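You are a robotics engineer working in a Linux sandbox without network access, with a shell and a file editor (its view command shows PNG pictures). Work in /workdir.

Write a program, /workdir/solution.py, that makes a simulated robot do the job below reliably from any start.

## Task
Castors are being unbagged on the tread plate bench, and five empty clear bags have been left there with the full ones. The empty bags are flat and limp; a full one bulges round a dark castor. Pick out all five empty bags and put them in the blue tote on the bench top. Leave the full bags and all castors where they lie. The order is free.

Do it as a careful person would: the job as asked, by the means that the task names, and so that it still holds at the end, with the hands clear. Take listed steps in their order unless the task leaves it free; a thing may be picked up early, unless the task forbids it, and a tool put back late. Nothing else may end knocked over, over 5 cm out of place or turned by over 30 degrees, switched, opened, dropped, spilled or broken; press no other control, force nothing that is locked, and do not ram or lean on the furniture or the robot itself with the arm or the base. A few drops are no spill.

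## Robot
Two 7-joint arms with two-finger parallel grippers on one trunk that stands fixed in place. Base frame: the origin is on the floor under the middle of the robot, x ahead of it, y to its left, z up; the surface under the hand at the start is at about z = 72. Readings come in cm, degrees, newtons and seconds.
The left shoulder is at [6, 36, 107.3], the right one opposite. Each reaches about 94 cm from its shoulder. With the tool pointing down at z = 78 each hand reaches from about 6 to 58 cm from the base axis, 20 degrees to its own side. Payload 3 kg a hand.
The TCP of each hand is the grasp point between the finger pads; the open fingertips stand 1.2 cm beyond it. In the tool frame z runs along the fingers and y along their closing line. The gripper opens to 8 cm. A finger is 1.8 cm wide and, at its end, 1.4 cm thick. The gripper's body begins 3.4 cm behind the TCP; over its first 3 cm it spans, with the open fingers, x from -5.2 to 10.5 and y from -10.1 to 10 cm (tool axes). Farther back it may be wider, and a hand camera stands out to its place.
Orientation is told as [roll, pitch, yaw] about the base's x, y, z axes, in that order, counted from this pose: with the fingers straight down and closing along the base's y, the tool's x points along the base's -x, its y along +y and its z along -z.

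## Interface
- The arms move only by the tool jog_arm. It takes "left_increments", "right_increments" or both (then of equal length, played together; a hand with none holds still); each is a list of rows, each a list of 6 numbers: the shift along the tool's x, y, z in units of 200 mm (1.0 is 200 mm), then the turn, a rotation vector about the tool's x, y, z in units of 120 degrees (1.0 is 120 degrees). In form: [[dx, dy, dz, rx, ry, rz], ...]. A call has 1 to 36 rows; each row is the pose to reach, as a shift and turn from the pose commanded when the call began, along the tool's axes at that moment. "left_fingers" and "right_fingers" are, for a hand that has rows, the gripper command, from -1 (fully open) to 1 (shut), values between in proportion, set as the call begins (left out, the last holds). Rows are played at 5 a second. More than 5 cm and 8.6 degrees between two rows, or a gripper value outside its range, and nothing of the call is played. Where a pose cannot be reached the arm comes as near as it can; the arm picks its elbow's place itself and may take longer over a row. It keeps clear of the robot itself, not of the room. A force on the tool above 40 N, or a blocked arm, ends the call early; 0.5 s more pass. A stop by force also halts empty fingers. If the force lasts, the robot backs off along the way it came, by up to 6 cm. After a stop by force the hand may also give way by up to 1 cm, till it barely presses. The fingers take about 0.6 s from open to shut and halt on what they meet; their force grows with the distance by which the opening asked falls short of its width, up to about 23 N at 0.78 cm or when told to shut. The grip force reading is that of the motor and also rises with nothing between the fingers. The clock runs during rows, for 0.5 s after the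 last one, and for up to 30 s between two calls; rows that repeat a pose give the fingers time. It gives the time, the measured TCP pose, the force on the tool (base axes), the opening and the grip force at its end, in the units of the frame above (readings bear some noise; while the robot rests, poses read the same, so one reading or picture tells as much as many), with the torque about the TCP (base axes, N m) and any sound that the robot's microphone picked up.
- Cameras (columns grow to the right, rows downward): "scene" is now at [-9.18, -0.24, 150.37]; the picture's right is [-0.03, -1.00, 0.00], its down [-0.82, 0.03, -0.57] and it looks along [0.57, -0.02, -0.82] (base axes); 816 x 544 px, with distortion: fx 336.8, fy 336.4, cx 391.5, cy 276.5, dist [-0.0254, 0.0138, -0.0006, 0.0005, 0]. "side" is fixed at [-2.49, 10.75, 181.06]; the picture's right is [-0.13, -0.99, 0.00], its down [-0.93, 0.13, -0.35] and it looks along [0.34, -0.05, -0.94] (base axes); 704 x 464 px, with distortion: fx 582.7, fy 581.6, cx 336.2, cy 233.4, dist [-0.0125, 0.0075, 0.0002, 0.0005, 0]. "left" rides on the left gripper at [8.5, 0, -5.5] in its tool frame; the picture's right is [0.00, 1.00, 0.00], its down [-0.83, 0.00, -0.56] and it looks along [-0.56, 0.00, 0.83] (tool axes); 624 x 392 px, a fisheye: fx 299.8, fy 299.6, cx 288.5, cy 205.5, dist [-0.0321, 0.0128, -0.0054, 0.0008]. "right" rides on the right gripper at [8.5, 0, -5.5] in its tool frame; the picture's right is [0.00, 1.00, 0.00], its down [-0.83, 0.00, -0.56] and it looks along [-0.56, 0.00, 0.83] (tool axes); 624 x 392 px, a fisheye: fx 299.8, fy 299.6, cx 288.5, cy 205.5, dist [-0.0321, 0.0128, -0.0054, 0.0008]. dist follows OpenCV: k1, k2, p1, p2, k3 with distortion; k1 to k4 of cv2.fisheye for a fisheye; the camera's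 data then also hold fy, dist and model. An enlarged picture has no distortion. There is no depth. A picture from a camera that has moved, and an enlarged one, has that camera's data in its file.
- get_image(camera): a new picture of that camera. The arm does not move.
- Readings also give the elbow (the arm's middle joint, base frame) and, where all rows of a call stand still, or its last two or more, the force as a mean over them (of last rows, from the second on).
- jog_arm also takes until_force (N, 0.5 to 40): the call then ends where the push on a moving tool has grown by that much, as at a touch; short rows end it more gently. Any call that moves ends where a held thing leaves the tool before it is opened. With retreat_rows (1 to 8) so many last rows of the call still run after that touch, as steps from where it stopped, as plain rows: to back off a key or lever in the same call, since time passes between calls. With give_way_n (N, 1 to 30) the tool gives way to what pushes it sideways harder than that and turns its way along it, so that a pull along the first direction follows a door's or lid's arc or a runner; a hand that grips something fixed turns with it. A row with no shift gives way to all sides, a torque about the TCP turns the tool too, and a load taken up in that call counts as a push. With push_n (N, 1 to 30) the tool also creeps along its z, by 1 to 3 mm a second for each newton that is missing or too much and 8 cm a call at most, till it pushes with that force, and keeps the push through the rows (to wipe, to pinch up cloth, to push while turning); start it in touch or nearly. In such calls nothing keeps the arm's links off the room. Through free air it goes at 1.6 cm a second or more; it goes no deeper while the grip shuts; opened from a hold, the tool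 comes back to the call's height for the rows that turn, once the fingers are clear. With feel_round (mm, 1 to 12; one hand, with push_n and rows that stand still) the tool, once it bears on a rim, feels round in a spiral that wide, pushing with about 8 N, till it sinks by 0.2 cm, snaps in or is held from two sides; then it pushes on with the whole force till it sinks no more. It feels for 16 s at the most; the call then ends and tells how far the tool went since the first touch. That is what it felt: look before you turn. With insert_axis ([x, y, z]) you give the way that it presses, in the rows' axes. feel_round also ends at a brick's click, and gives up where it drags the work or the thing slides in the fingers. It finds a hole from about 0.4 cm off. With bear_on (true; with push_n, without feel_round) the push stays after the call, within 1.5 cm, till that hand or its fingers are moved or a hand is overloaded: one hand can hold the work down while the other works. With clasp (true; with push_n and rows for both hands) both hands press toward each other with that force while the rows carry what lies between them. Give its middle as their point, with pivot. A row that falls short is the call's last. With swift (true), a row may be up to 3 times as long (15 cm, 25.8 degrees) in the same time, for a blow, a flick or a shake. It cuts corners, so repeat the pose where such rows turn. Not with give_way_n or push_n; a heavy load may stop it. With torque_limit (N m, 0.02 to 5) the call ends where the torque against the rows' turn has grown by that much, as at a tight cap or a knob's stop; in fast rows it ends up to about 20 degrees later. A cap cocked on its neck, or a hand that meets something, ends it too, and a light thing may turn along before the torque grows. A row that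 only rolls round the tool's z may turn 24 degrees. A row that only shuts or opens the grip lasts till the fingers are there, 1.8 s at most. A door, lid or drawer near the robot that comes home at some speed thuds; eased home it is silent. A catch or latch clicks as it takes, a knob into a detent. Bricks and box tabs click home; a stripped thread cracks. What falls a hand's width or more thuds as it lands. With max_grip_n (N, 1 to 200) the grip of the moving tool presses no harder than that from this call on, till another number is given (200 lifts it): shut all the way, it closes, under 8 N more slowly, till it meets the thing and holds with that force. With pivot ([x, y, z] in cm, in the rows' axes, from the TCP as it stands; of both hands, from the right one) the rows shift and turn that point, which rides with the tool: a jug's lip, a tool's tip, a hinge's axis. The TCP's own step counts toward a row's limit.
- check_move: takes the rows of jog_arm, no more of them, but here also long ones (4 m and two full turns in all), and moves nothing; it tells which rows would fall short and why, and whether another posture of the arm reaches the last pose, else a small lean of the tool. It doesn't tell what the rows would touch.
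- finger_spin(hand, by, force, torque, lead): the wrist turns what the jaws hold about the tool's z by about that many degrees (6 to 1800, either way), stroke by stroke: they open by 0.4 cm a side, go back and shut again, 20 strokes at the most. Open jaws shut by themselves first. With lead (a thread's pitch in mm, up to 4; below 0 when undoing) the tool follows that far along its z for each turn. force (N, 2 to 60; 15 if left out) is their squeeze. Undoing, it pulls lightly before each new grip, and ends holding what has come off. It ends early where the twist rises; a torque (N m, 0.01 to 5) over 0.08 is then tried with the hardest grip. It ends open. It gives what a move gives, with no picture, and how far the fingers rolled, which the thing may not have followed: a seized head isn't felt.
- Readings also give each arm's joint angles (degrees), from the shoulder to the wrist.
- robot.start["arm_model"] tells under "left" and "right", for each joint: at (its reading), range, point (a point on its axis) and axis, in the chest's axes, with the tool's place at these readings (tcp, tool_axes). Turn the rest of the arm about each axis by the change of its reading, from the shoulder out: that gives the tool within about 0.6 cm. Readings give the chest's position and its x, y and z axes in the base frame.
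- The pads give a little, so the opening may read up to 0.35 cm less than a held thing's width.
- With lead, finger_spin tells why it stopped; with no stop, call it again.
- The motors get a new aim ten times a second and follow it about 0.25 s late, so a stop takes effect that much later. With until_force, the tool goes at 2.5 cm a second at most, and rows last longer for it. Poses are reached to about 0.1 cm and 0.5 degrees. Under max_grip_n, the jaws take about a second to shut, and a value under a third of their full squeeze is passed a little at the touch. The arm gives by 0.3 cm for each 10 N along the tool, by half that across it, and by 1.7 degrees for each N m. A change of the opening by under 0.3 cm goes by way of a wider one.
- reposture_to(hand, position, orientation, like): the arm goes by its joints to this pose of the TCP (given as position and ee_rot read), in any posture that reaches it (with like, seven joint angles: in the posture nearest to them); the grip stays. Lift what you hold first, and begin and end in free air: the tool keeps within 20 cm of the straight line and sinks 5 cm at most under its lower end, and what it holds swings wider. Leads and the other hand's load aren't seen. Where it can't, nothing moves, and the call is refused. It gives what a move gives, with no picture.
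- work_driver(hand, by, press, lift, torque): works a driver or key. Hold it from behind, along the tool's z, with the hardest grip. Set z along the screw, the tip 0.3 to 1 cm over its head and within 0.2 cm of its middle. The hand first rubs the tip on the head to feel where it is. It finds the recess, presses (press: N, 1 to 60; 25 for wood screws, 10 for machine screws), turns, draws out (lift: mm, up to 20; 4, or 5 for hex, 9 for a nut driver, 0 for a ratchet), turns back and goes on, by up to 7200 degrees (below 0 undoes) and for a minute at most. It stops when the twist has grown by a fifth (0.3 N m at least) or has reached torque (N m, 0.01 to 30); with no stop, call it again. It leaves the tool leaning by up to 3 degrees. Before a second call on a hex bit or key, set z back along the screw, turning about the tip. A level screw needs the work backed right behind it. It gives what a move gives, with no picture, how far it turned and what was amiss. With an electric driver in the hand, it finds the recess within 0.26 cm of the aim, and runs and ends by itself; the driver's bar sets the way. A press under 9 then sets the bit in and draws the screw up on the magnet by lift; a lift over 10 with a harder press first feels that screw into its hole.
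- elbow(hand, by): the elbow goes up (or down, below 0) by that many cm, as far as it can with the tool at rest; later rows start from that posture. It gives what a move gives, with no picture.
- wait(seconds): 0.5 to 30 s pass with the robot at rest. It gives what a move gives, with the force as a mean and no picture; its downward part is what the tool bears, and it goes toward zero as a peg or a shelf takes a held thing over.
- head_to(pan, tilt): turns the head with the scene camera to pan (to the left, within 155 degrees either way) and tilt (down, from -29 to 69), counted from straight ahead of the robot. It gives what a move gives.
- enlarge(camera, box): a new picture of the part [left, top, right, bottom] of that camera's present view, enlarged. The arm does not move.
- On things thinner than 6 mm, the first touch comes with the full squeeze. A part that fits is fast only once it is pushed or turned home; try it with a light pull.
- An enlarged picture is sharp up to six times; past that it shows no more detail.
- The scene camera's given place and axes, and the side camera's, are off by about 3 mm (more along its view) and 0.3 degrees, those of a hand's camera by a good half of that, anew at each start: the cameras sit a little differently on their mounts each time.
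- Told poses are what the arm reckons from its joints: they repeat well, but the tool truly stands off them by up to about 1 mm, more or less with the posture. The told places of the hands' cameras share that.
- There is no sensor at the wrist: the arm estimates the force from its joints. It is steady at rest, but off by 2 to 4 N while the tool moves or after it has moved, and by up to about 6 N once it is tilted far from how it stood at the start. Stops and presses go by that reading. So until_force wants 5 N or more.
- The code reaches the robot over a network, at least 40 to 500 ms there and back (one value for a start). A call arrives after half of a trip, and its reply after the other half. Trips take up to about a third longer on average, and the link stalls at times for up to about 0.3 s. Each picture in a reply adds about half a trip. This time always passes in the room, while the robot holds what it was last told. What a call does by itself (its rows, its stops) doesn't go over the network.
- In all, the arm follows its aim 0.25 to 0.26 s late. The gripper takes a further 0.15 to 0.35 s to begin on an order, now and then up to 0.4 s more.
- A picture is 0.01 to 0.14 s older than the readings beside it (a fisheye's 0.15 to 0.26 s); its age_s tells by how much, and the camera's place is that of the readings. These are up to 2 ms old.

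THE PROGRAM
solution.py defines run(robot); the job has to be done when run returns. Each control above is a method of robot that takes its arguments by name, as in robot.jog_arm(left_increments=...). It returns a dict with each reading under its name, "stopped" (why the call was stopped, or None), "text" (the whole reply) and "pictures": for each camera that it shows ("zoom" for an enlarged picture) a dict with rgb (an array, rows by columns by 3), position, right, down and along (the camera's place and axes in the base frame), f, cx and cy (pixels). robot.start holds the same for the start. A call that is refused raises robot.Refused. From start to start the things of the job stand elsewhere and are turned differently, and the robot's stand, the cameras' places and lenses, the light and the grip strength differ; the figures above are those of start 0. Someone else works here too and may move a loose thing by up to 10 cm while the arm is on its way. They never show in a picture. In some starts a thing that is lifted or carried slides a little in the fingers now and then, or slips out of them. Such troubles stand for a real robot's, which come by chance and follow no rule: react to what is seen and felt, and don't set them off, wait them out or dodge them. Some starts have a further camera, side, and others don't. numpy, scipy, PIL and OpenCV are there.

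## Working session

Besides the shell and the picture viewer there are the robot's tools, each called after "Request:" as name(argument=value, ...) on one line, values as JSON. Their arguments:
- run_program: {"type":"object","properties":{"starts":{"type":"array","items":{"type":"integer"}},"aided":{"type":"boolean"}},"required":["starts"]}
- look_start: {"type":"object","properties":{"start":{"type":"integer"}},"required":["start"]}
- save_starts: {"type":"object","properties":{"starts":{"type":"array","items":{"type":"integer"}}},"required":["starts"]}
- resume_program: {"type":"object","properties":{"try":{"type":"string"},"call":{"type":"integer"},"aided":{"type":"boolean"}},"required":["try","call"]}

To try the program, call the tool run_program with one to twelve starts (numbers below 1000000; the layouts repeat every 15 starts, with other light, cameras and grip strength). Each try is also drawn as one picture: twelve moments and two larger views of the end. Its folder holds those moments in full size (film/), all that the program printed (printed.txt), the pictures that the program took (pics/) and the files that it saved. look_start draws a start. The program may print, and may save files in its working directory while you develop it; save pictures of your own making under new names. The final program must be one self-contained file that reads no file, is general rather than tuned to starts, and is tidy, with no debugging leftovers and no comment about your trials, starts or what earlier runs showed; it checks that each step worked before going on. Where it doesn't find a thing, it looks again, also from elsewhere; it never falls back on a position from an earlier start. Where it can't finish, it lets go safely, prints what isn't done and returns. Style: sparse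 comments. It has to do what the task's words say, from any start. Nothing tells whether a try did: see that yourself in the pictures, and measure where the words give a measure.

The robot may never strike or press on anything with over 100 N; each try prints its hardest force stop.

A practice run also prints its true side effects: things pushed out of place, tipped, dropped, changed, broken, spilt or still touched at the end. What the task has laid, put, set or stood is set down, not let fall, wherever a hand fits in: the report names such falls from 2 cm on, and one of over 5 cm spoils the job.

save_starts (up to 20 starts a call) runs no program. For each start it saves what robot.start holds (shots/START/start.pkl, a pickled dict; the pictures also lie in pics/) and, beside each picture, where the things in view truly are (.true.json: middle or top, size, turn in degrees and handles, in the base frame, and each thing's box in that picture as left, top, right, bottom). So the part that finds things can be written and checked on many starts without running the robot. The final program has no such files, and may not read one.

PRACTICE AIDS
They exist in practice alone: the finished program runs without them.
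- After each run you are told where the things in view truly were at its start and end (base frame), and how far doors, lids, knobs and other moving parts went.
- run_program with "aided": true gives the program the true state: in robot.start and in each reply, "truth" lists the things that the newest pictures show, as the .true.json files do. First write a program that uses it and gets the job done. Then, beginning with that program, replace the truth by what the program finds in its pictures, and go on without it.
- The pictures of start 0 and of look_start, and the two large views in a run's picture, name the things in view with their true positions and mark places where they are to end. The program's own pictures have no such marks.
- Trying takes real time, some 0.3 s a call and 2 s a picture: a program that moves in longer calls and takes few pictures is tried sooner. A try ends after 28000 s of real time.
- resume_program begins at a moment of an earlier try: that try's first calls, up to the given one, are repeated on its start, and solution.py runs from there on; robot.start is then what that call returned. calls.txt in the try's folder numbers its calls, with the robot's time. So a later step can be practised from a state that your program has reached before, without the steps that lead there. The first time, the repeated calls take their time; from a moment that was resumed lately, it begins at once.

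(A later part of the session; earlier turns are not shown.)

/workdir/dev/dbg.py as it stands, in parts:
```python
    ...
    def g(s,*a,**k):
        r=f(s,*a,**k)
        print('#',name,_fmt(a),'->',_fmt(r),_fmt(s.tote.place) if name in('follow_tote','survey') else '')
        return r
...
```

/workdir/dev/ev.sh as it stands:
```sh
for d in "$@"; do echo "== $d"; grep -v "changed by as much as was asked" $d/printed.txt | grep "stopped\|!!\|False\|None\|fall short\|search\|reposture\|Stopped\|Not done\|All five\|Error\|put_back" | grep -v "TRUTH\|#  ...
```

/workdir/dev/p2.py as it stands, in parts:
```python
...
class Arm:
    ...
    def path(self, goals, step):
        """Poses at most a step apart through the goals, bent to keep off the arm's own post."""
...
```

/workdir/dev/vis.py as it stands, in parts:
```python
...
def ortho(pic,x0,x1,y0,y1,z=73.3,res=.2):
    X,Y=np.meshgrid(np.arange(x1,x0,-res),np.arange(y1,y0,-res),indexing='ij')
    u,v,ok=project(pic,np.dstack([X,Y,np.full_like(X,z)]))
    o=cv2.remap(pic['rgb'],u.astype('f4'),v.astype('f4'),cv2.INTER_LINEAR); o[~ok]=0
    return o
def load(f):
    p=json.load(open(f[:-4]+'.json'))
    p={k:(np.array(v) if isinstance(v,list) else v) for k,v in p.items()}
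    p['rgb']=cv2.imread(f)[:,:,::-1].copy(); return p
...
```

Request:
run_program(starts=[1050,2107,3011,4512,5009,6010,7513,9009,10501,12006])

```text
start 1050: the program ran to its end; ended at 212 s after 102 calls; force stops 0; side effects: none; picture: runs/010_start1050/film.png
truly, at the start (base frame, cm): leftmost empty polythene bag of the heap middle [36.3, 11.8, 73.0]; blue tote middle [48.8, 38.0, 78.0], turned -90.0 degrees; empty polythene bag middle [26.6, -0.3, 72.9]; empty polythene bag middle [36.5, -13.8, 73.0]; empty polythene bag middle [26.7, -25.7, 72.9]; frontmost empty polythene bag of the heap middle [37.3, -33.7, 73.1]; bagged castor middle [64.8, 14.2, 74.5], turned 92.0 degrees; full polythene bag middle [52.1, -18.9, 74.0]; castor out of the front-row bag second from the ri middle [53.3, -30.2, 74.5], turned -89.0 degrees; full polythene bag middle [66.1, 14.6, 74.2]; bagged castor middle [56.5, -18.8, 74.5], turned -95.0 degrees; front-row full polythene bag second from the right middle [52.3, -30.6, 74.0]; castor fork middle [54.5, -19.2, 74.0], turned to -2.2 degrees (shut 0.0, open 360.0); castor wheel middle [52.6, -19.9, 73.6], turned to -0.0 degrees (shut 0.0, open 360.0); castor fork middle [51.4, -30.8, 74.0], turned to -2.6 degrees (shut 0.0, open 360.0); castor fork middle [66.7, 14.7, 74.0], turned to -1.9 degrees (shut 0.0, open 360.0)
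truly, at the end (base frame, cm): leftmost empty polythene bag of the heap middle [59.2, 34.2, 73.4]; blue tote middle [48.8, 38.0, 78.0], turned -90.0 degrees; empty polythene bag middle [45.6, 33.4, 73.2]; empty polythene bag middle [52.4, 43.6, 73.4]; empty polythene bag middle [54.4, 33.8, 74.8]; frontmost empty polythene bag of the heap middle [45.0, 42.9, 73.6]
truly, parts that move: castor fork turns from 0 (shut) to 360 (open) degrees: -2.2 at the start, -2.2 to -2.2 on the way, -2.2 at the end; castor wheel turns from 0 (shut) to 360 (open) degrees: -0 at the start, -0.1 to -0 on the way, -0.1 at the end; castor fork turns from 0 (shut) to 360 (open) degrees: -2.6 at the start, -2.8 to -2.6 on the way, -2.8 at the end; castor fork turns from 0 (shut) to 360 (open) degrees: -1.9 at the start, -1.9 to -1.9 on the way, -1.9 at the end; castor fork turns from 0 (shut) to 360 (open) degrees: -1.9 at the start, -1.9 to -1.9 on the way, -1.9 at the end; castor wheel turns from 0 (shut) to 360 (open) degrees: -0.1 at the start, -0.1 to -0.1 on the way, -0.1 at the end; castor fork turns from 0 (shut) to 360 (open) degrees: -1.6 at the start, -1.6 to -1.6 on the way, -1.6 at the end; castor fork turns from 0 (shut) to 360 (open) degrees: -1.2 at the start, -1.2 to -1.2 on the way, -1.2 at the end

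start 2107: the program ran to its end; ended at 231 s after 114 calls; force stops 0; side effects: none; picture: runs/010_start2107/film.png
truly, at the start (base frame, cm): leftmost empty polythene bag of the heap middle [36.3, 11.8, 73.0]; blue tote middle [40.6, 39.1, 78.0], turned 95.0 degrees; empty polythene bag middle [26.6, -0.3, 72.9]; empty polythene bag middle [36.5, -13.8, 73.0]; empty polythene bag middle [26.7, -25.7, 72.9]; frontmost empty polythene bag of the heap middle [37.3, -33.7, 73.1]; front left full polythene bag of the heap middle [53.1, 8.3, 74.1]; castor wheel middle [52.0, 7.8, 73.6], turned to -0.1 degrees (shut 0.0, open 360.0); castor fork middle [52.8, 5.9, 74.0], turned to -1.6 degrees (shut 0.0, open 360.0); castor out of the front left bag of the heap middle [53.1, 4.0, 74.5], turned 176.0 degrees; bagged castor middle [64.8, 14.2, 74.5], turned 92.0 degrees; full polythene bag middle [66.1, 14.6, 74.2]; castor fork middle [66.7, 14.7, 74.0], turned to -1.9 degrees (shut 0.0, open 360.0); castor wheel middle [68.6, 15.7, 73.6], turned to -0.1 degrees (shut 0.0, open 360.0); bagged castor middle [56.5, -18.8, 74.5], turned -95.0 degrees; castor out of the front-row bag second from the ri middle [53.3, -30.2, 74.5], turned -89.0 degrees
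truly, at the end (base frame, cm): leftmost empty polythene bag of the heap middle [53.6, 41.3, 73.4]; blue tote middle [40.6, 39.1, 78.0], turned 95.0 degrees; empty polythene bag middle [46.0, 46.1, 73.4]; empty polythene bag middle [45.0, 31.4, 73.9]; empty polythene bag middle [34.2, 34.6, 73.9]; frontmost empty polythene bag of the heap middle [46.6, 38.4, 74.8]
truly, parts that move: castor wheel turns from 0 (shut) to 360 (open) degrees: -0.1 at the start, -0.1 to -0.1 on the way, -0.1 at the end; castor fork turns from 0 (shut) to 360 (open) degrees: -1.6 at the start, -1.6 to -1.6 on the way, -1.6 at the end; castor fork turns from 0 (shut) to 360 (open) degrees: -1.9 at the start, -1.9 to -1.9 on the way, -1.9 at the end; castor wheel turns from 0 (shut) to 360 (open) degrees: -0.1 at the start, -0.1 to -0.1 on the way, -0.1 at the end; castor fork turns from 0 (shut) to 360 (open) degrees: -1.2 at the start, -1.2 to -1.2 on the way, -1.2 at the end; castor wheel turns from 0 (shut) to 360 (open) degrees: -0 at the start, -0 to -0 on the way, -0 at the end; tool drawer slides from 0 (shut) to 340 (open) mm: 0 at the start, 0 to 0 on the way, 0 at the end; castor wheel turns from 0 (shut) to 360 (open) degrees: -0.4 at the start, -0.4 to -0.4 on the way, -0.4 at the end

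start 3011: the program ran to its end; ended at 199 s after 98 calls; force stops 0; side effects: none; picture: runs/010_start3011/film.png
truly, at the start (base frame, cm): leftmost empty polythene bag of the heap middle [36.3, 11.8, 73.0]; blue tote middle [40.0, 41.8, 78.0], turned -90.0 degrees; empty polythene bag middle [26.6, -0.3, 72.9]; empty polythene bag middle [36.5, -13.8, 73.0]; empty polythene bag middle [26.7, -25.7, 72.9]; frontmost empty polythene bag of the heap middle [37.3, -33.7, 73.1]; full polythene bag middle [52.1, -18.9, 74.0]; bagged castor middle [56.5, -18.8, 74.5], turned -95.0 degrees; castor fork middle [54.5, -19.2, 74.0], turned to -2.2 degrees (shut 0.0, open 360.0); castor wheel middle [52.6, -19.9, 73.6], turned to -0.0 degrees (shut 0.0, open 360.0); castor out of the front-row bag second from the ri middle [53.3, -30.2, 74.5], turned -89.0 degrees; full polythene bag middle [51.4, -6.1, 74.0]; castor wheel middle [52.0, -8.4, 73.6], turned to -0.0 degrees (shut 0.0, open 360.0); castor fork middle [51.3, -6.5, 74.0], turned to -1.2 degrees (shut 0.0, open 360.0); front-row full polythene bag second from the right middle [52.3, -30.6, 74.0]; bagged castor middle [59.9, -8.8, 74.5], turned 80.0 degrees
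truly, at the end (base frame, cm): leftmost empty polythene bag of the heap middle [40.6, 46.2, 73.3]; blue tote middle [40.0, 41.8, 78.0], turned -90.0 degrees; empty polythene bag middle [52.6, 41.8, 73.7]; empty polythene bag middle [47.0, 36.0, 73.7]; empty polythene bag middle [30.6, 45.3, 73.6]; frontmost empty polythene bag of the heap middle [45.1, 45.2, 74.5]
truly, parts that move: castor fork turns from 0 (shut) to 360 (open) degrees: -2.2 at the start, -2.2 to -2.2 on the way, -2.2 at the end; castor wheel turns from 0 (shut) to 360 (open) degrees: -0 at the start, -0 to -0 on the way, -0 at the end; castor wheel turns from 0 (shut) to 360 (open) degrees: -0 at the start, -0 to -0 on the way, -0 at the end; castor fork turns from 0 (shut) to 360 (open) degrees: -1.2 at the start, -1.2 to -1.2 on the way, -1.2 at the end; castor fork turns from 0 (shut) to 360 (open) degrees: -1.9 at the start, -1.9 to -1.9 on the way, -1.9 at the end; castor wheel turns from 0 (shut) to 360 (open) degrees: -0.1 at the start, -0.1 to -0.1 on the way, -0.1 at the end; castor wheel turns from 0 (shut) to 360 (open) degrees: -0.1 at the start, -0.1 to -0.1 on the way, -0.1 at the end; castor fork turns from 0 (shut) to 360 (open) degrees: -1.6 at the start, -1.6 to -1.6 on the way, -1.6 at the end

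start 4512: the program ran to its end; ended at 245 s after 114 calls; force stops 0; side effects: none; picture: runs/010_start4512/film.png
truly, at the start (base frame, cm): leftmost empty polythene bag of the heap middle [41.3, -3.2, 73.0]; blue tote middle [41.1, 23.0, 78.0], turned -90.0 degrees; empty polythene bag middle [31.6, -15.3, 72.9]; empty polythene bag middle [41.5, -28.8, 73.0]; empty polythene bag middle [31.7, -40.6, 72.9]; frontmost empty polythene bag of the heap middle [42.3, -48.7, 73.1]; castor wheel middle [54.6, -46.7, 73.6], turned to -0.4 degrees (shut 0.0, open 360.0); front-row full polythene bag second from the right middle [57.3, -45.6, 74.0]; castor fork middle [56.4, -45.7, 74.0], turned to -2.6 degrees (shut 0.0, open 360.0); full polythene bag middle [57.1, -33.9, 74.0]; castor out of the front-row bag second from the ri middle [58.3, -45.2, 74.5], turned -89.0 degrees; castor wheel middle [57.6, -34.9, 73.6], turned to -0.0 degrees (shut 0.0, open 360.0); castor fork middle [59.5, -34.1, 74.0], turned to -2.2 degrees (shut 0.0, open 360.0); front left full polythene bag of the heap middle [58.0, -6.7, 74.1]; bagged castor middle [69.8, -0.8, 74.5], turned 92.0 degrees; castor fork middle [57.8, -9.1, 74.0], turned to -1.6 degrees (shut 0.0, open 360.0)
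truly, at the end (base frame, cm): leftmost empty polythene bag of the heap middle [36.7, 25.2, 73.2]; blue tote middle [41.1, 23.0, 78.0], turned -90.0 degrees; empty polythene bag middle [43.7, 28.0, 73.4]; empty polythene bag middle [54.2, 22.5, 73.7]; empty polythene bag middle [39.8, 27.8, 75.3]; frontmost empty polythene bag of the heap middle [35.4, 22.7, 74.4]
truly, parts that move: castor wheel turns from 0 (shut) to 360 (open) degrees: -0.4 at the start, -0.4 to -0.4 on the way, -0.4 at the end; castor fork turns from 0 (shut) to 360 (open) degrees: -2.6 at the start, -2.6 to -2.6 on the way, -2.6 at the end; castor wheel turns from 0 (shut) to 360 (open) degrees: -0 at the start, -0 to -0 on the way, -0 at the end; castor fork turns from 0 (shut) to 360 (open) degrees: -2.2 at the start, -2.2 to -2.2 on the way, -2.2 at the end; castor fork turns from 0 (shut) to 360 (open) degrees: -1.6 at the start, -1.6 to -1.6 on the way, -1.6 at the end; castor wheel turns from 0 (shut) to 360 (open) degrees: -0.1 at the start, -0.1 to -0.1 on the way, -0.1 at the end; castor fork turns from 0 (shut) to 360 (open) degrees: -1.2 at the start, -1.2 to -1.2 on the way, -1.2 at the end; castor wheel turns from 0 (shut) to 360 (open) degrees: -0 at the start, -0 to -0 on the way, -0 at the end

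start 5009: the program ran to its end; ended at 212 s after 98 calls; force stops 0; side effects: none; picture: runs/010_start5009/film.png
truly, at the start (base frame, cm): leftmost empty polythene bag of the heap middle [76.3, -28.2, 73.0]; blue tote middle [72.7, -2.0, 78.0], turned -90.0 degrees; empty polythene bag middle [66.6, -40.3, 72.9]; empty polythene bag middle [76.5, -53.8, 73.0]; empty polythene bag middle [66.7, -65.7, 72.9]; frontmost empty polythene bag of the heap middle [77.3, -73.7, 73.1]
truly, at the end (base frame, cm): leftmost empty polythene bag of the heap middle [76.1, 5.5, 73.3]; blue tote middle [72.7, -2.0, 78.0], turned -90.0 degrees; empty polythene bag middle [81.2, 1.2, 73.6]; empty polythene bag middle [70.7, -5.5, 73.7]; empty polythene bag middle [85.2, -1.1, 74.9]; frontmost empty polythene bag of the heap middle [70.4, 2.9, 74.4]
truly, parts that move: castor wheel turns from 0 (shut) to 360 (open) degrees: -0.1 at the start, -0.1 to -0.1 on the way, -0.1 at the end; castor fork turns from 0 (shut) to 360 (open) degrees: -1.6 at the start, -1.6 to -1.6 on the way, -1.6 at the end; castor fork turns from 0 (shut) to 360 (open) degrees: -1.2 at the start, -1.2 to -1.2 on the way, -1.2 at the end; castor wheel turns from 0 (shut) to 360 (open) degrees: -0 at the start, -0 to -0 on the way, -0 at the end; tool drawer slides from 0 (shut) to 340 (open) mm: 0 at the start, 0 to 0 on the way, 0 at the end; castor wheel turns from 0 (shut) to 360 (open) degrees: -0.4 at the start, -0.4 to -0.4 on the way, -0.4 at the end; castor wheel turns from 0 (shut) to 360 (open) degrees: -0.1 at the start, -0.1 to -0.1 on the way, -0.1 at the end; castor fork turns from 0 (shut) to 360 (open) degrees: -1.6 at the start, -1.6 to -1.6 on the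 way, -1.6 at the end

start 6010: the program ran to its end; ended at 210 s after 100 calls; force stops 0; side effects: none; picture: runs/010_start6010/film.png
truly, at the start (base frame, cm): leftmost empty polythene bag of the heap middle [81.3, -28.2, 73.0]; blue tote middle [78.5, -2.0, 78.0], turned -90.0 degrees; empty polythene bag middle [71.6, -40.3, 72.9]; empty polythene bag middle [81.5, -53.8, 73.0]; empty polythene bag middle [71.7, -65.7, 72.9]; frontmost empty polythene bag of the heap middle [82.3, -73.7, 73.1]
truly, at the end (base frame, cm): leftmost empty polythene bag of the heap middle [72.3, -5.0, 72.9]; blue tote middle [78.5, -2.0, 78.0], turned -90.0 degrees; empty polythene bag middle [71.7, 1.9, 73.6]; empty polythene bag middle [70.1, -3.2, 75.3]; empty polythene bag middle [80.3, -0.7, 73.7]; frontmost empty polythene bag of the heap middle [81.1, -4.1, 75.1]
truly, parts that move: castor wheel turns from 0 (shut) to 360 (open) degrees: -0.1 at the start, -0.1 to -0.1 on the way, -0.1 at the end; castor fork turns from 0 (shut) to 360 (open) degrees: -1.6 at the start, -1.6 to -1.6 on the way, -1.6 at the end; castor fork turns from 0 (shut) to 360 (open) degrees: -1.2 at the start, -1.2 to -1.2 on the way, -1.2 at the end; castor wheel turns from 0 (shut) to 360 (open) degrees: -0 at the start, -0 to -0 on the way, -0 at the end; tool drawer slides from 0 (shut) to 340 (open) mm: 0 at the start, 0 to 0 on the way, 0 at the end; castor wheel turns from 0 (shut) to 360 (open) degrees: -0.1 at the start, -0.1 to -0.1 on the way, -0.1 at the end; castor fork turns from 0 (shut) to 360 (open) degrees: -1.6 at the start, -1.6 to -1.6 on the way, -1.6 at the end; castor fork turns from 0 (shut) to 360 (open) degrees: -1.9 at the start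, -1.9 to -1.9 on the way, -1.9 at the end

start 7513: the program ran to its end; ended at 246 s after 98 calls; force stops 0; side effects: none; picture: runs/010_start7513/film.png
truly, at the start (base frame, cm): leftmost empty polythene bag of the heap middle [41.3, 6.8, 73.0]; blue tote middle [54.5, 35.9, 78.0], turned -90.0 degrees; empty polythene bag middle [31.6, -5.3, 72.9]; empty polythene bag middle [41.5, -18.8, 73.0]; empty polythene bag middle [31.7, -30.7, 72.9]; frontmost empty polythene bag of the heap middle [42.3, -38.7, 73.1]; bagged castor middle [61.5, -23.8, 74.5], turned -95.0 degrees; castor fork middle [59.5, -24.2, 74.0], turned to -2.2 degrees (shut 0.0, open 360.0); full polythene bag middle [57.1, -23.9, 74.0]; castor out of the front-row bag second from the ri middle [58.3, -35.2, 74.5], turned -89.0 degrees; castor wheel middle [57.6, -24.9, 73.6], turned to -0.0 degrees (shut 0.0, open 360.0); front-row full polythene bag second from the right middle [57.3, -35.6, 74.0]; castor fork middle [56.4, -35.8, 74.0], turned to -2.6 degrees (shut 0.0, open 360.0); full polythene bag middle [71.4, -26.0, 73.8]; castor wheel middle [72.0, -27.2, 73.6], turned to -0.2 degrees (shut 0.0, open 360.0); castor fork middle [73.9, -26.4, 74.0], turned to -3.0 degrees (shut 0.0, open 360.0)
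truly, at the end (base frame, cm): leftmost empty polythene bag of the heap middle [66.3, 31.6, 73.6]; blue tote middle [54.5, 35.9, 78.0], turned -90.0 degrees; empty polythene bag middle [52.8, 34.6, 73.2]; empty polythene bag middle [56.9, 42.6, 73.6]; empty polythene bag middle [60.9, 32.2, 74.6]; frontmost empty polythene bag of the heap middle [50.7, 31.4, 74.5]
truly, parts that move: castor fork turns from 0 (shut) to 360 (open) degrees: -2.2 at the start, -2.2 to -2.2 on the way, -2.2 at the end; castor wheel turns from 0 (shut) to 360 (open) degrees: -0 at the start, -0 to -0 on the way, -0 at the end; castor fork turns from 0 (shut) to 360 (open) degrees: -2.6 at the start, -2.7 to -2.6 on the way, -2.7 at the end; castor wheel turns from 0 (shut) to 360 (open) degrees: -0.2 at the start, -0.2 to -0.2 on the way, -0.2 at the end; castor fork turns from 0 (shut) to 360 (open) degrees: -3 at the start, -3 to -3 on the way, -3 at the end; castor fork turns from 0 (shut) to 360 (open) degrees: -1.9 at the start, -1.9 to -1.9 on the way, -1.9 at the end; castor wheel turns from 0 (shut) to 360 (open) degrees: -0.1 at the start, -0.1 to -0.1 on the way, -0.1 at the end; castor wheel turns from 0 (shut) to 360 (open) degrees: -0.1 at the start, -0.1 to -0.1 on the way, -0.1 at the end

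start 9009: the program ran to its end; ended at 263 s after 112 calls; force stops 0; side effects: none; picture: runs/010_start9009/film.png
truly, at the start (base frame, cm): leftmost empty polythene bag of the heap middle [36.3, 51.8, 73.0]; blue tote middle [35.7, 80.2, 78.0], turned 84.0 degrees; empty polythene bag middle [26.6, 39.7, 72.9]; empty polythene bag middle [36.5, 26.2, 73.0]; empty polythene bag middle [26.7, 14.4, 72.9]; frontmost empty polythene bag of the heap middle [37.3, 6.3, 73.1]; bagged castor middle [50.0, -2.2, 74.5], turned 90.0 degrees; front left full polythene bag of the heap middle [53.0, 48.3, 74.1]; full polythene bag middle [51.3, -1.8, 74.0]; castor out of the front left bag of the heap middle [53.1, 44.0, 74.5], turned 176.0 degrees; castor fork middle [52.8, 45.9, 74.0], turned to -1.6 degrees (shut 0.0, open 360.0); castor wheel middle [52.0, 47.8, 73.6], turned to -0.1 degrees (shut 0.0, open 360.0); castor fork middle [52.0, -1.7, 74.0], turned to -1.5 degrees (shut 0.0, open 360.0); castor out of the front-row bag second from the ri middle [53.3, 9.8, 74.5], turned -89.0 degrees; front-row full polythene bag second from the right middle [52.3, 9.4, 74.0]; castor fork middle [51.4, 9.3, 74.0], turned to -2.6 degrees (shut 0.0, open 360.0)
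truly, at the end (base frame, cm): leftmost empty polythene bag of the heap middle [26.4, 84.1, 73.4]; blue tote middle [35.7, 80.2, 78.0], turned 84.0 degrees; empty polythene bag middle [45.1, 81.2, 73.8]; empty polythene bag middle [35.4, 83.7, 73.0]; empty polythene bag middle [41.0, 84.0, 73.5]; frontmost empty polythene bag of the heap middle [32.4, 81.7, 74.9]; left open welder voltage knob middle [20.9, -70.3, 78.5], turned to 0.0 degrees (shut 0.0, open 270.0); left open welder feed lever middle [35.3, -62.6, 79.1], turned to 0.0 degrees (shut 0.0, open 75.0)
truly, parts that move: castor fork turns from 0 (shut) to 360 (open) degrees: -1.6 at the start, -1.6 to -1.6 on the way, -1.6 at the end; castor wheel turns from 0 (shut) to 360 (open) degrees: -0.1 at the start, -0.1 to -0.1 on the way, -0.1 at the end; castor fork turns from 0 (shut) to 360 (open) degrees: -1.5 at the start, -1.5 to -1.5 on the way, -1.5 at the end; castor fork turns from 0 (shut) to 360 (open) degrees: -2.6 at the start, -2.7 to -2.6 on the way, -2.7 at the end; castor wheel turns from 0 (shut) to 360 (open) degrees: -0.1 at the start, -0.1 to -0.1 on the way, -0.1 at the end; left open welder feed lever turns from 0 (shut) to 75 (open) degrees: 0 at the start, 0 to 0 on the way, 0 at the end; castor fork turns from 0 (shut) to 360 (open) degrees: -1.2 at the start, -1.2 to -1.2 on the way, -1.2 at the end; castor wheel turns from 0 (shut) to 360 (open) degrees: -0 at the start, -0 to -0 on the way, -0 at the end

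start 10501: the program ran to its end; ended at 234 s after 111 calls; force stops 0; side effects: none; picture: runs/010_start10501/film.png
truly, at the start (base frame, cm): leftmost empty polythene bag of the heap middle [36.3, 1.8, 73.0]; blue tote middle [44.7, 28.0, 78.0], turned -90.0 degrees; empty polythene bag middle [26.6, -10.3, 72.9]; empty polythene bag middle [36.5, -23.8, 73.0]; empty polythene bag middle [26.7, -35.6, 72.9]; frontmost empty polythene bag of the heap middle [37.3, -43.7, 73.1]; castor out of the front-row bag second from the ri middle [53.3, -40.2, 74.5], turned -89.0 degrees; front-row full polythene bag second from the right middle [52.3, -40.6, 74.0]; full polythene bag middle [52.1, -28.9, 74.0]; castor fork middle [51.4, -40.7, 74.0], turned to -2.6 degrees (shut 0.0, open 360.0); bagged castor middle [56.5, -28.8, 74.5], turned -95.0 degrees; castor fork middle [54.5, -29.1, 74.0], turned to -2.2 degrees (shut 0.0, open 360.0); castor wheel middle [52.6, -29.9, 73.6], turned to -0.0 degrees (shut 0.0, open 360.0); castor wheel middle [49.6, -41.7, 73.6], turned to -0.4 degrees (shut 0.0, open 360.0); bagged castor middle [50.0, -52.2, 74.5], turned 90.0 degrees; full polythene bag middle [51.3, -51.8, 74.0]
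truly, at the end (base frame, cm): leftmost empty polythene bag of the heap middle [31.6, 29.3, 73.1]; blue tote middle [44.7, 28.0, 78.0], turned -90.0 degrees; empty polythene bag middle [32.7, 28.8, 73.8]; empty polythene bag middle [32.7, 27.9, 75.2]; empty polythene bag middle [45.8, 32.3, 73.4]; frontmost empty polythene bag of the heap middle [43.3, 34.9, 74.5]
truly, parts that move: castor fork turns from 0 (shut) to 360 (open) degrees: -2.6 at the start, -2.6 to -2.6 on the way, -2.6 at the end; castor fork turns from 0 (shut) to 360 (open) degrees: -2.2 at the start, -2.2 to -2.2 on the way, -2.2 at the end; castor wheel turns from 0 (shut) to 360 (open) degrees: -0 at the start, -0 to -0 on the way, -0 at the end; castor wheel turns from 0 (shut) to 360 (open) degrees: -0.4 at the start, -0.4 to -0.4 on the way, -0.4 at the end; castor wheel turns from 0 (shut) to 360 (open) degrees: -0.1 at the start, -0.1 to -0.1 on the way, -0.1 at the end; castor fork turns from 0 (shut) to 360 (open) degrees: -1.6 at the start, -1.6 to -1.6 on the way, -1.6 at the end; castor fork turns from 0 (shut) to 360 (open) degrees: -1.2 at the start, -1.2 to -1.2 on the way, -1.2 at the end; castor wheel turns from 0 (shut) to 360 (open) degrees: -0 at the start, -0 to -0 on the way, -0 at the end

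start 12006: the program ran to its end; ended at 200 s after 99 calls; force stops 0; side effects: none; picture: runs/010_start12006/film.png
truly, at the start (base frame, cm): leftmost empty polythene bag of the heap middle [36.3, 61.8, 73.0]; blue tote middle [47.0, 91.4, 78.0], turned 92.0 degrees; empty polythene bag middle [26.6, 49.7, 72.9]; empty polythene bag middle [36.5, 36.2, 73.0]; empty polythene bag middle [26.7, 24.3, 72.9]; frontmost empty polythene bag of the heap middle [37.3, 16.3, 73.1]; full polythene bag middle [51.3, 8.2, 74.0]; bagged castor middle [50.0, 7.8, 74.5], turned 90.0 degrees; castor fork middle [52.0, 8.3, 74.0], turned to -1.5 degrees (shut 0.0, open 360.0); castor wheel middle [53.8, 9.2, 73.6], turned to -0.1 degrees (shut 0.0, open 360.0); full polythene bag middle [65.8, 6.3, 74.2]; castor wheel middle [66.5, 5.4, 73.6], turned to -0.0 degrees (shut 0.0, open 360.0); castor fork middle [68.3, 6.3, 74.0], turned to -2.1 degrees (shut 0.0, open 360.0); bagged castor middle [70.2, 6.9, 74.5], turned -89.0 degrees; castor out of the front-row bag second from the ri middle [53.3, 19.8, 74.5], turned -89.0 degrees; front-row full polythene bag second from the right middle [52.3, 19.4, 74.0]
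truly, at the end (base frame, cm): leftmost empty polythene bag of the heap middle [42.3, 93.8, 73.0]; blue tote middle [47.0, 91.4, 78.0], turned 92.0 degrees; empty polythene bag middle [59.2, 92.8, 73.3]; empty polythene bag middle [45.4, 94.9, 73.8]; empty polythene bag middle [41.3, 91.0, 74.7]; frontmost empty polythene bag of the heap middle [50.9, 93.8, 74.2]; left open welder voltage knob middle [20.9, -60.3, 78.5], turned to 0.0 degrees (shut 0.0, open 270.0); left open welder feed lever middle [35.3, -52.6, 79.1], turned to 0.0 degrees (shut 0.0, open 75.0); right open welder feed lever middle [39.3, -77.7, 79.1], turned to 0.0 degrees (shut 0.0, open 75.0)
truly, parts that move: castor fork turns from 0 (shut) to 360 (open) degrees: -1.5 at the start, -1.5 to -1.5 on the way, -1.5 at the end; castor wheel turns from 0 (shut) to 360 (open) degrees: -0.1 at the start, -0.1 to -0.1 on the way, -0.1 at the end; castor wheel turns from 0 (shut) to 360 (open) degrees: -0 at the start, -0 to -0 on the way, -0 at the end; castor fork turns from 0 (shut) to 360 (open) degrees: -2.1 at the start, -2.1 to -2.1 on the way, -2.1 at the end; castor fork turns from 0 (shut) to 360 (open) degrees: -1.2 at the start, -1.2 to -1.2 on the way, -1.2 at the end; castor fork turns from 0 (shut) to 360 (open) degrees: -1.6 at the start, -1.6 to -1.6 on the way, -1.6 at the end; castor wheel turns from 0 (shut) to 360 (open) degrees: -0.1 at the start, -0.1 to -0.1 on the way, -0.1 at the end; castor wheel turns from 0 (shut) to 360 (open) degrees: -0 at the start, -0 to -0 on the way, -0 at the end
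```

```bash
cd /workdir; W=170 sh dev/ev.sh runs/010_* | grep -v "# fetch"; grep -h "max_grip_n': 12" runs/010_*/printed.txt | grep -o "gap.*" | tr '\n' ' '
```

```text
== runs/010_start1050
All five empty bags are in the tote.
== runs/010_start10501
# pinch [Bag(36.5,-23.7 a133 ang75 s0.050 t1.09 f0.91 h0.00 P), 5.5, 0] -> False 
All five empty bags are in the tote.
== runs/010_start12006
All five empty bags are in the tote.
== runs/010_start2107
# pinch [Bag(36.2,12.1 a130 ang38 s0.038 t1.08 f1.00 h0.00 P), 5.5, 0] -> False 
# inspect [Bag(37.0,-33.5 a126 ang42 s0.060 t1.07 f0.80 h0.00 P), 5.5] -> None 
All five empty bags are in the tote.
== runs/010_start3011
All five empty bags are in the tote.
== runs/010_start4512
# pinch [Bag(42.1,-48.1 a121 ang46 s0.040 t1.09 f0.81 h0.00 P), 5.5, 0] -> False 
# search [] -> True 
All five empty bags are in the tote.
== runs/010_start5009
All five empty bags are in the tote.
== runs/010_start6010
All five empty bags are in the tote.
== runs/010_start7513
All five empty bags are in the tote.
== runs/010_start9009
# pinch [Bag(36.5,26.2 a128 ang75 s0.038 t1.10 f0.87 h0.00 P), 5.5, 0] -> False 
All five empty bags are in the tote.
gap 0.2/11.9  gap 0.2/7.4  gap 0.0/26.7  gap 0.0/35.3  gap 0.2/14.6  gap 0.18/10.6  gap 0.0/29.4  gap 0.2/7.5  gap 0.0/17.9  gap 0.19/12.5  
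```

View /workdir/runs/010_start2107/film.png

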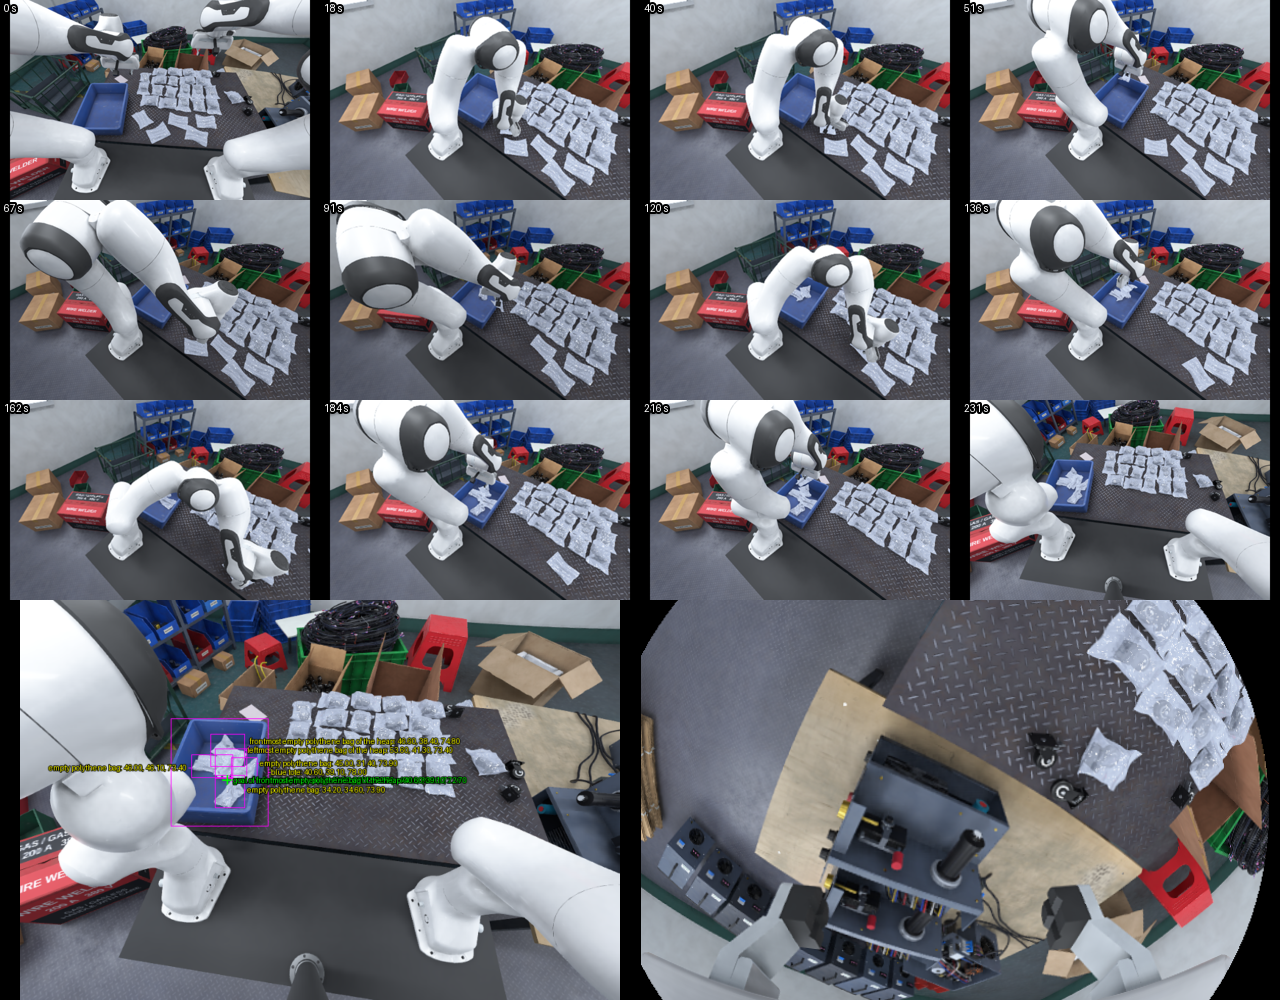

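```bash
cd /workdir && for s in 2107 4512; do echo == $s; grep "^# take_in\|^# search\|^# fetch\|^# pinch.*False\|^# inspect.*None" runs/010_start$s/printed.txt | sed 's/# take_in \[V\] -> //; s/ t1\.[0-9]*//g' | cut -c1-330 ; done
```

```text
== 2107
[Bag(65.6,-43.8 a105 ang83 s0.106 f0.57 h0.00), Bag(36.7,-13.5 a136 ang75 s0.038 f0.90 h0.00 P), Bag(37.1,-33.0 a129 ang88 s0.042 f0.91 h0.00 P), Bag(26.4,0.1 a140 ang121 s0.024 f1.00 h0.00 P), Bag(36.4,12.5 a133 ang39 s0.027 f1.00 h0.00 P), Bag(26.3,-25.1 a139 ang71 s0.048 f0.88 h0.00 P), Bag(83.9,15.9 a112 ang90 s0.079 f0.74 h
[Bag(66.1,1.6 a127 ang168 s0.110 f0.72 h0.00), Bag(36.4,-13.8 a131 ang75 s0.071 f0.81 h0.19 P), Bag(37.9,12.5 a102 ang39 s0.018 f0.71 h0.29)] 
[Bag(50.9,-18.5 a115 ang5 s0.106 f0.43 h0.21), Bag(51.9,-30.9 a129 ang174 s0.111 f0.47 h0.20), Bag(40.1,13.9 a54 ang120 s0.040 f0.56 h0.44)] 
[Bag(74.8,14.9 a87 ang93 s0.061 f0.61 h0.00), Bag(36.7,-13.7 a122 ang75 s0.038 f0.90 h0.00 P), Bag(27.0,-0.4 a126 ang120 s0.017 f0.82 h0.18 P), Bag(36.2,12.1 a130 ang38 s0.038 f1.00 h0.00 P), Bag(28.3,-21.6 a76 ang135 s0.035 f0.49 h0.34), Bag(80.9,5.1 a105 ang164 s0.091 f0.30 h0.56)] 
# pinch [Bag(36.2,12.1 a130 ang38 s0.038 f1.00 h0.00 P), 5.5, 0] -> False 
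[Bag(36.9,-13.1 a112 ang74 s0.046 f0.71 h0.19), Bag(36.7,12.3 a136 ang38 s0.017 f1.00 h0.00 P), Bag(37.4,-34.0 a135 ang95 s0.054 f0.70 h0.30), Bag(26.6,0.1 a139 ang121 s0.021 f1.00 h0.00 P), Bag(54.6,10.7 a99 ang175 s0.088 f0.47 h0.17), Bag(26.8,-24.8 a166 ang58 s0.050 f0.76 h0.10)] 
# fetch [Bag(36.4,12.5 a133 ang39 s0.027 f1.00 h0.00 P)] -> False 
[Bag(74.5,15.0 a88 ang90 s0.115 f0.61 h0.00), Bag(36.7,-13.6 a121 ang74 s0.043 f0.90 h0.00 P), Bag(36.7,12.1 a135 ang37 s0.018 f1.00 h0.00 P), Bag(27.1,-0.4 a124 ang120 s0.013 f0.80 h0.20 P), Bag(28.3,-21.6 a77 ang135 s0.031 f0.49 h0.34), Bag(81.1,5.1 a104 ang165 s0.085 f0.31 h0.54)] 
# fetch [Bag(36.7,12.3 a136 ang38 s0.017 f1.00 h0.00 P)] -> True 
[Bag(37.3,-33.8 a137 ang91 s0.041 f0.79 h0.13 P), Bag(36.7,-13.4 a118 ang71 s0.039 f0.74 h0.16), Bag(26.5,-0.0 a138 ang121 s0.014 f1.00 h0.00 P), Bag(28.4,-22.4 a89 ang108 s0.034 f0.52 h0.26)] 
# fetch [Bag(27.1,-0.4 a124 ang120 s0.013 f0.80 h0.20 P)] -> True 
[Bag(50.7,-31.9 a100 ang7 s0.106 f0.43 h0.28), Bag(36.5,-13.7 a132 ang75 s0.051 f0.90 h0.00 P), Bag(26.4,-25.6 a145 ang70 s0.018 f0.80 h0.07 P), Bag(37.5,-30.7 a75 ang169 s0.068 f0.74 h0.21)] 
# fetch [Bag(36.7,-13.6 a121 ang74 s0.043 f0.90 h0.00 P)] -> True 
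[Bag(37.0,-33.5 a126 ang42 s0.060 f0.80 h0.00 P), Bag(27.9,-25.4 a139 ang56 s0.046 f0.91 h0.00 P)] 
# fetch [Bag(26.4,-25.6 a145 ang70 s0.018 f0.80 h0.07 P)] -> True 
[Bag(32.1,-26.3 a141 ang71 s0.052 f1.00 h0.00 P)] 
# inspect [Bag(37.0,-33.5 a126 ang42 s0.060 f0.80 h0.00 P), 5.5] -> None 
# fetch [Bag(37.0,-33.5 a126 ang42 s0.060 f0.80 h0.00 P)] -> False 
[Bag(32.0,-26.4 a135 ang71 s0.030 f1.00 h0.00 P)] 
# fetch [Bag(32.1,-26.3 a141 ang71 s0.052 f1.00 h0.00 P)] -> True 
[Bag(93.1,-45.3 a95 ang26 s0.111 f0.62 h0.00), Bag(84.0,15.8 a112 ang90 s0.066 f0.75 h0.00)] 
== 4512
[Bag(42.2,-48.8 a131 ang88 s0.069 f0.92 h0.00 P), Bag(41.9,-29.2 a132 ang75 s0.046 f0.90 h0.00 P), Bag(31.4,-15.5 a140 ang121 s0.035 f1.00 h0.00 P), Bag(41.4,-3.1 a131 ang38 s0.035 f1.00 h0.00 P), Bag(89.3,-0.2 a107 ang93 s0.108 f0.75 h0.00), Bag(32.7,-38.8 a98 ang66 s0.070 f0.59 h0.26), Bag(59.4,-3.5 a73 ang180 s0.061 f0.65 h0.
[Bag(84.1,-14.2 a140 ang85 s0.116 f0.58 h0.00), Bag(44.0,-47.1 a76 ang116 s0.054 f0.54 h0.46)] 
[Bag(57.0,-20.9 a140 ang87 s0.115 f0.67 h0.00), Bag(41.4,-28.7 a143 ang76 s0.032 f0.89 h0.00 P), Bag(42.3,-48.8 a139 ang90 s0.041 f0.95 h0.00 P), Bag(31.1,-15.2 a134 ang120 s0.018 f1.00 h0.00 P), Bag(41.3,-3.1 a129 ang38 s0.021 f1.00 h0.00 P), Bag(31.5,-40.5 a133 ang73 s0.029 f0.71 h0.14)] 
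[Bag(92.1,1.2 a133 ang6 s0.085 f0.50 h0.25), Bag(81.4,0.7 a90 ang95 s0.104 f0.30 h0.28), Bag(41.4,-2.9 a125 ang37 s0.023 f1.00 h0.00 P), Bag(32.0,-12.5 a63 ang149 s0.024 f0.60 h0.40)] 
# fetch [Bag(41.3,-3.1 a129 ang38 s0.021 f1.00 h0.00 P)] -> True 
[Bag(41.9,-27.3 a104 ang74 s0.040 f0.73 h0.27), Bag(31.2,-15.3 a133 ang122 s0.016 f1.00 h0.00 P)] 
# fetch [Bag(31.1,-15.2 a134 ang120 s0.018 f1.00 h0.00 P)] -> True 
[Bag(40.5,-29.8 a165 ang76 s0.059 f0.83 h0.12 P), Bag(42.0,-48.4 a128 ang90 s0.044 f0.67 h0.22)] 
# fetch [Bag(41.4,-28.7 a143 ang76 s0.032 f0.89 h0.00 P)] -> True 
[Bag(42.1,-48.1 a121 ang46 s0.040 f0.81 h0.00 P), Bag(33.4,-41.4 a108 ang56 s0.053 f0.56 h0.32)] 
# pinch [Bag(42.1,-48.1 a121 ang46 s0.040 f0.81 h0.00 P), 5.5, 0] -> False 
[Bag(42.3,-48.2 a140 ang178 s0.053 f0.82 h0.00 P), Bag(33.6,-40.2 a109 ang91 s0.037 f0.60 h0.26)] 
# fetch [Bag(42.3,-48.8 a139 ang90 s0.041 f0.95 h0.00 P)] -> False 
[Bag(42.3,-48.1 a140 ang176 s0.059 f0.85 h0.00 P), Bag(32.9,-40.6 a127 ang64 s0.049 f0.71 h0.17)] 
# fetch [Bag(42.3,-48.2 a140 ang178 s0.053 f0.82 h0.00 P)] -> True 
[Bag(32.1,-40.8 a136 ang62 s0.033 f0.94 h0.06 P)] 
# search [] -> True 
[Bag(78.0,-59.1 a124 ang86 s0.077 f0.40 h0.41), Bag(32.1,-40.9 a136 ang61 s0.038 f1.00 h0.00 P)] 
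# fetch [Bag(32.1,-40.8 a136 ang62 s0.033 f0.94 h0.06 P)] -> True 
[Bag(89.3,0.1 a96 ang3 s0.110 f0.77 h0.00), Bag(59.9,-3.6 a81 ang0 s0.078 f0.64 h0.00)] 
```

```bash
cd /workdir && grep -n "get_image\|# fetch\|# pinch" runs/010_start2107/printed.txt | cut -c1-90 | sed -n '17,42p'; ls runs/010_start2107/film runs/010_start2107/pics | tr '\n' ' '
```

```text
86: 50 get_image {'camera': 'scene'} (2s)
94: 55 get_image {'camera': 'left'} (2s)
97:# fetch [Bag(27.1,-0.4 a124 ang120 s0.013 t1.08 f0.80 h0.20 P)] -> True 
100: 57 get_image {'camera': 'left'} (3s)
112:# pinch [Bag(36.5,-13.7 a132 ang75 s0.051 t1.09 f0.90 h0.00 P), 5.5, 0] -> True 
117: 67 get_image {'camera': 'left'} (3s)
118: 68 get_image {'camera': 'scene'} (3s)
126: 73 get_image {'camera': 'left'} (2s)
129:# fetch [Bag(36.7,-13.6 a121 ang74 s0.043 t1.08 f0.90 h0.00 P)] -> True 
132: 75 get_image {'camera': 'left'} (3s)
144:# pinch [Bag(27.9,-25.4 a139 ang56 s0.046 t1.08 f0.91 h0.00 P), 5.5, 0] -> True 
149: 85 get_image {'camera': 'left'} (4s)
150: 86 get_image {'camera': 'scene'} (2s)
158: 91 get_image {'camera': 'left'} (3s)
161:# fetch [Bag(26.4,-25.6 a145 ang70 s0.018 t1.07 f0.80 h0.07 P)] -> True 
164: 93 get_image {'camera': 'left'} (2s)
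167:# fetch [Bag(37.0,-33.5 a126 ang42 s0.060 t1.07 f0.80 h0.00 P)] -> False 
170: 95 get_image {'camera': 'left'} (3s)
182:# pinch [Bag(32.0,-26.4 a135 ang71 s0.030 t1.07 f1.00 h0.00 P), 5.5, 0] -> True 
187: 105 get_image {'camera': 'left'} (4s)
188: 106 get_image {'camera': 'scene'} (3s)
196: 111 get_image {'camera': 'left'} (2s)
199:# fetch [Bag(32.1,-26.3 a141 ang71 s0.052 t1.08 f1.00 h0.00 P)] -> True 
202: 114 get_image {'camera': 'scene'} (2s)
runs/010_start2107/film: 00_0s.png 01_18s.png 02_40s.png 03_51s.png 04_67s.png 05_91s.png 06_120s.png 07_136s.png 08_162s.png 09_184s.png 10_216s.png 11_231s.png  runs/010_start2107/pics: 000_left.json 000_left.png 000_right.json 000_right.png 000_scene.json 000_scene.png 000_side.json 000_side.png 004_left.json 004_left.png 006_scene.json 006_scene.png 018_left.json 018_left.png 021_left.json 021_left.png 022_scene.json 022_scene.png 035_left.json 035_left.png 036_scene.json 036_scene.png 042_left.json 042_left.png 045_left.json 045_left.png 046_scene.json 046_scene.png 061_left.json 061_left.png 062_scene.json 062_scene.png 068_left.json 068_left.png 071_left.json 071_left.png 084_left.json 084_left.png 085_scene.json 085_scene.png 091_left.json 091_left.png 094_left.json 094_left.png 106_left.json 106_left.png 107_scene.json 107_scene.png 113_left.json 113_left.png 115_left.json 115_left.png 118_left.json 118_left.png 130_left.json 130_left.png 131_scene.json 131_scene.png 136_left.json 136_left.png 140_scene.json 140_scene.png 
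```

```bash
cd /workdir && cat > dev/pv.py <<'E'
import sys,pickle,cv2,numpy as np
sys.path.insert(0,'dev'); from vis import ortho
d=sys.argv[1]; box=[float(x) for x in sys.argv[2].split(',')] if ',' in sys.argv[2] else None; K=[int(x) for x in sys.argv[3:]]
ims=[]
for a,c,p,st in pickle.load(open(d+'/log.pkl','rb')):
    if a in K:
        p={**p,'rgb':cv2.imdecode(p['rgb'],1)}
        im=(ortho(p,*box,res=.15) if box else cv2.resize(p['rgb'],(520,330),interpolation=cv2.INTER_AREA))[:,:,::-1].copy(); cv2.putText(im,f'{a} {c}',(5,18),0,.6,(0,255,255),2); ims.append(im)
n=min(len(ims),4 if box else 3)
while len(ims)%n: ims.append(ims[0]*0)
cv2.imwrite('dev/g.png',np.vstack([np.hstack(ims[i:i+n]) for i in range(0,len(ims),n)]))
E
python3 dev/pv.py runs/010_start2107 12,58,-50,0 50 57 68 75 86 93 95 106
```

```text
(no output)
```

View /workdir/dev/g.png

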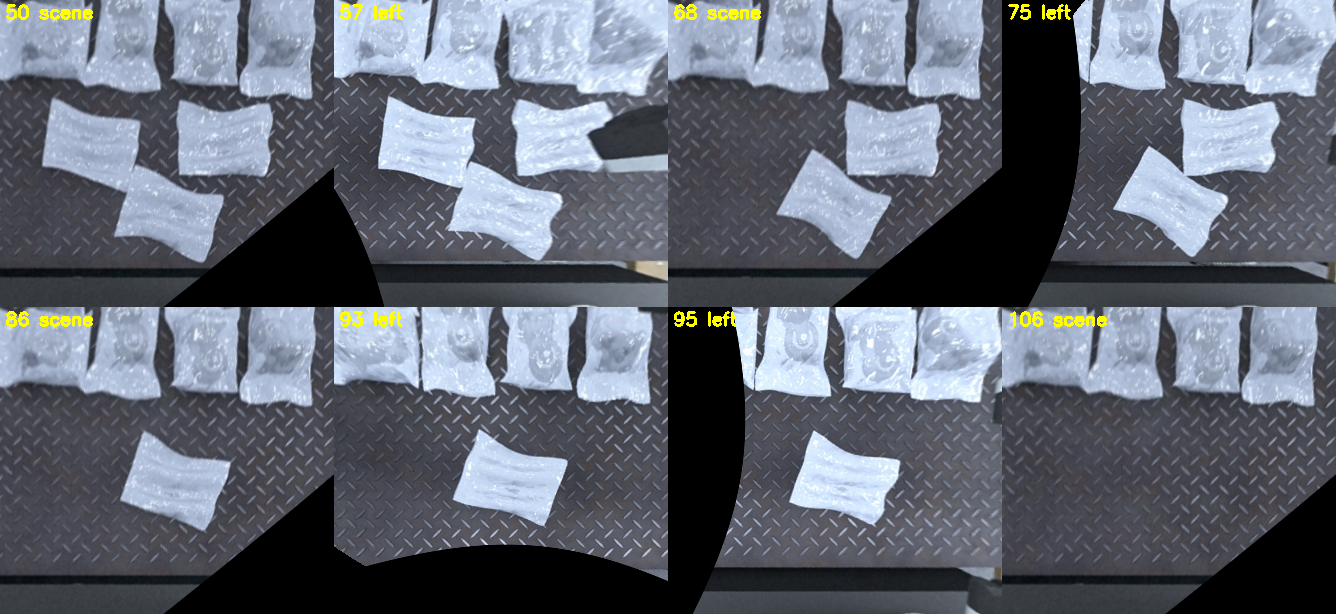

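```bash
cd /workdir && sed -n '78,85p' runs/010_start2107/calls.txt | cut -c1-120; sed -n '136,143p' runs/010_start2107/printed.txt | cut -c1-170; cat > solution.py <<'E'
import cv2, numpy as np
def run(robot):
    ims=[]
    for k in range(6):
        r=robot.jog_arm(left_increments=[[0,0,-.09,0,0,0],[0,0,-.18,0,0,0]])
        a=robot.get_image(camera='left'); b=robot.get_image(camera='side')
        print(r['left_position'],r['left_finger_gap'],[(t['centre'],t['top_z']) for t in b['truth'] if 'empty' in t['name'] and t['centre'][1]<0])
        ims.append(cv2.resize(a['pictures']['left']['rgb'][:,:,::-1],(468,294)))
    cv2.imwrite('lift.png',np.vstack([np.hstack(ims[:3]),np.hstack(ims[3:])]))
E
```

```text
78 159.1 s jog_arm
79 161.6 s jog_arm
80 163.8 s jog_arm
81 164.5 s jog_arm
82 167.1 s jog_arm
83 167.4 s check_move
84 172.8 s jog_arm
85 172.8 s get_image
 77 jog_arm {'left': 4, 'left_fingers': -0.375, 'max_grip_n': 200} (1s) t153.2 [27.88, -25.39, 87.0] [-0.1, 0.1, -100.3] F[0.3, -1.6, -0.8] gap 5.5/0.0 
 78 jog_arm {'until_force': 6.0, 'left': 23} (7s) t159.1 [27.92, -25.45, 74.21] [-0.1, 0.0, -100.3] F[0.4, 0.0, -0.7] gap 5.5/0.1 
 79 jog_arm {'until_force': 6.0, 'left': 20} (7s) t161.6 [27.9, -25.49, 73.27] [-0.1, 0.0, -100.3] F[0.3, 0.3, 0.5] gap 5.5/0.0 stopped in row 10 (left hand): the force o
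# lower [[27.9, -25.4, 71.8, -100.4, 0.0], 74.5] -> True 
 80 jog_arm {'left': 1, 'left_fingers': 1.0, 'max_grip_n': 200} (8s) t163.8 [27.91, -25.41, 73.3] [0.1, 0.0, -100.3] F[0.1, -0.2, 1.7] gap 0.17/45.1 
 81 jog_arm {'left': 1} (3s) t164.5 [27.91, -25.4, 73.62] [0.0, 0.0, -100.3] F[0.2, -0.5, -1.9] gap 0.17/45.1 
 82 jog_arm {'left': 10} (9s) t167.1 [27.87, -25.32, 95.03] [0.0, 0.0, -100.3] F[0.6, 0.2, -2.5] gap 0.17/45.0 
# carry [[27.9, -25.4, 95.0, -100.4, 0.0]] -> True 
```

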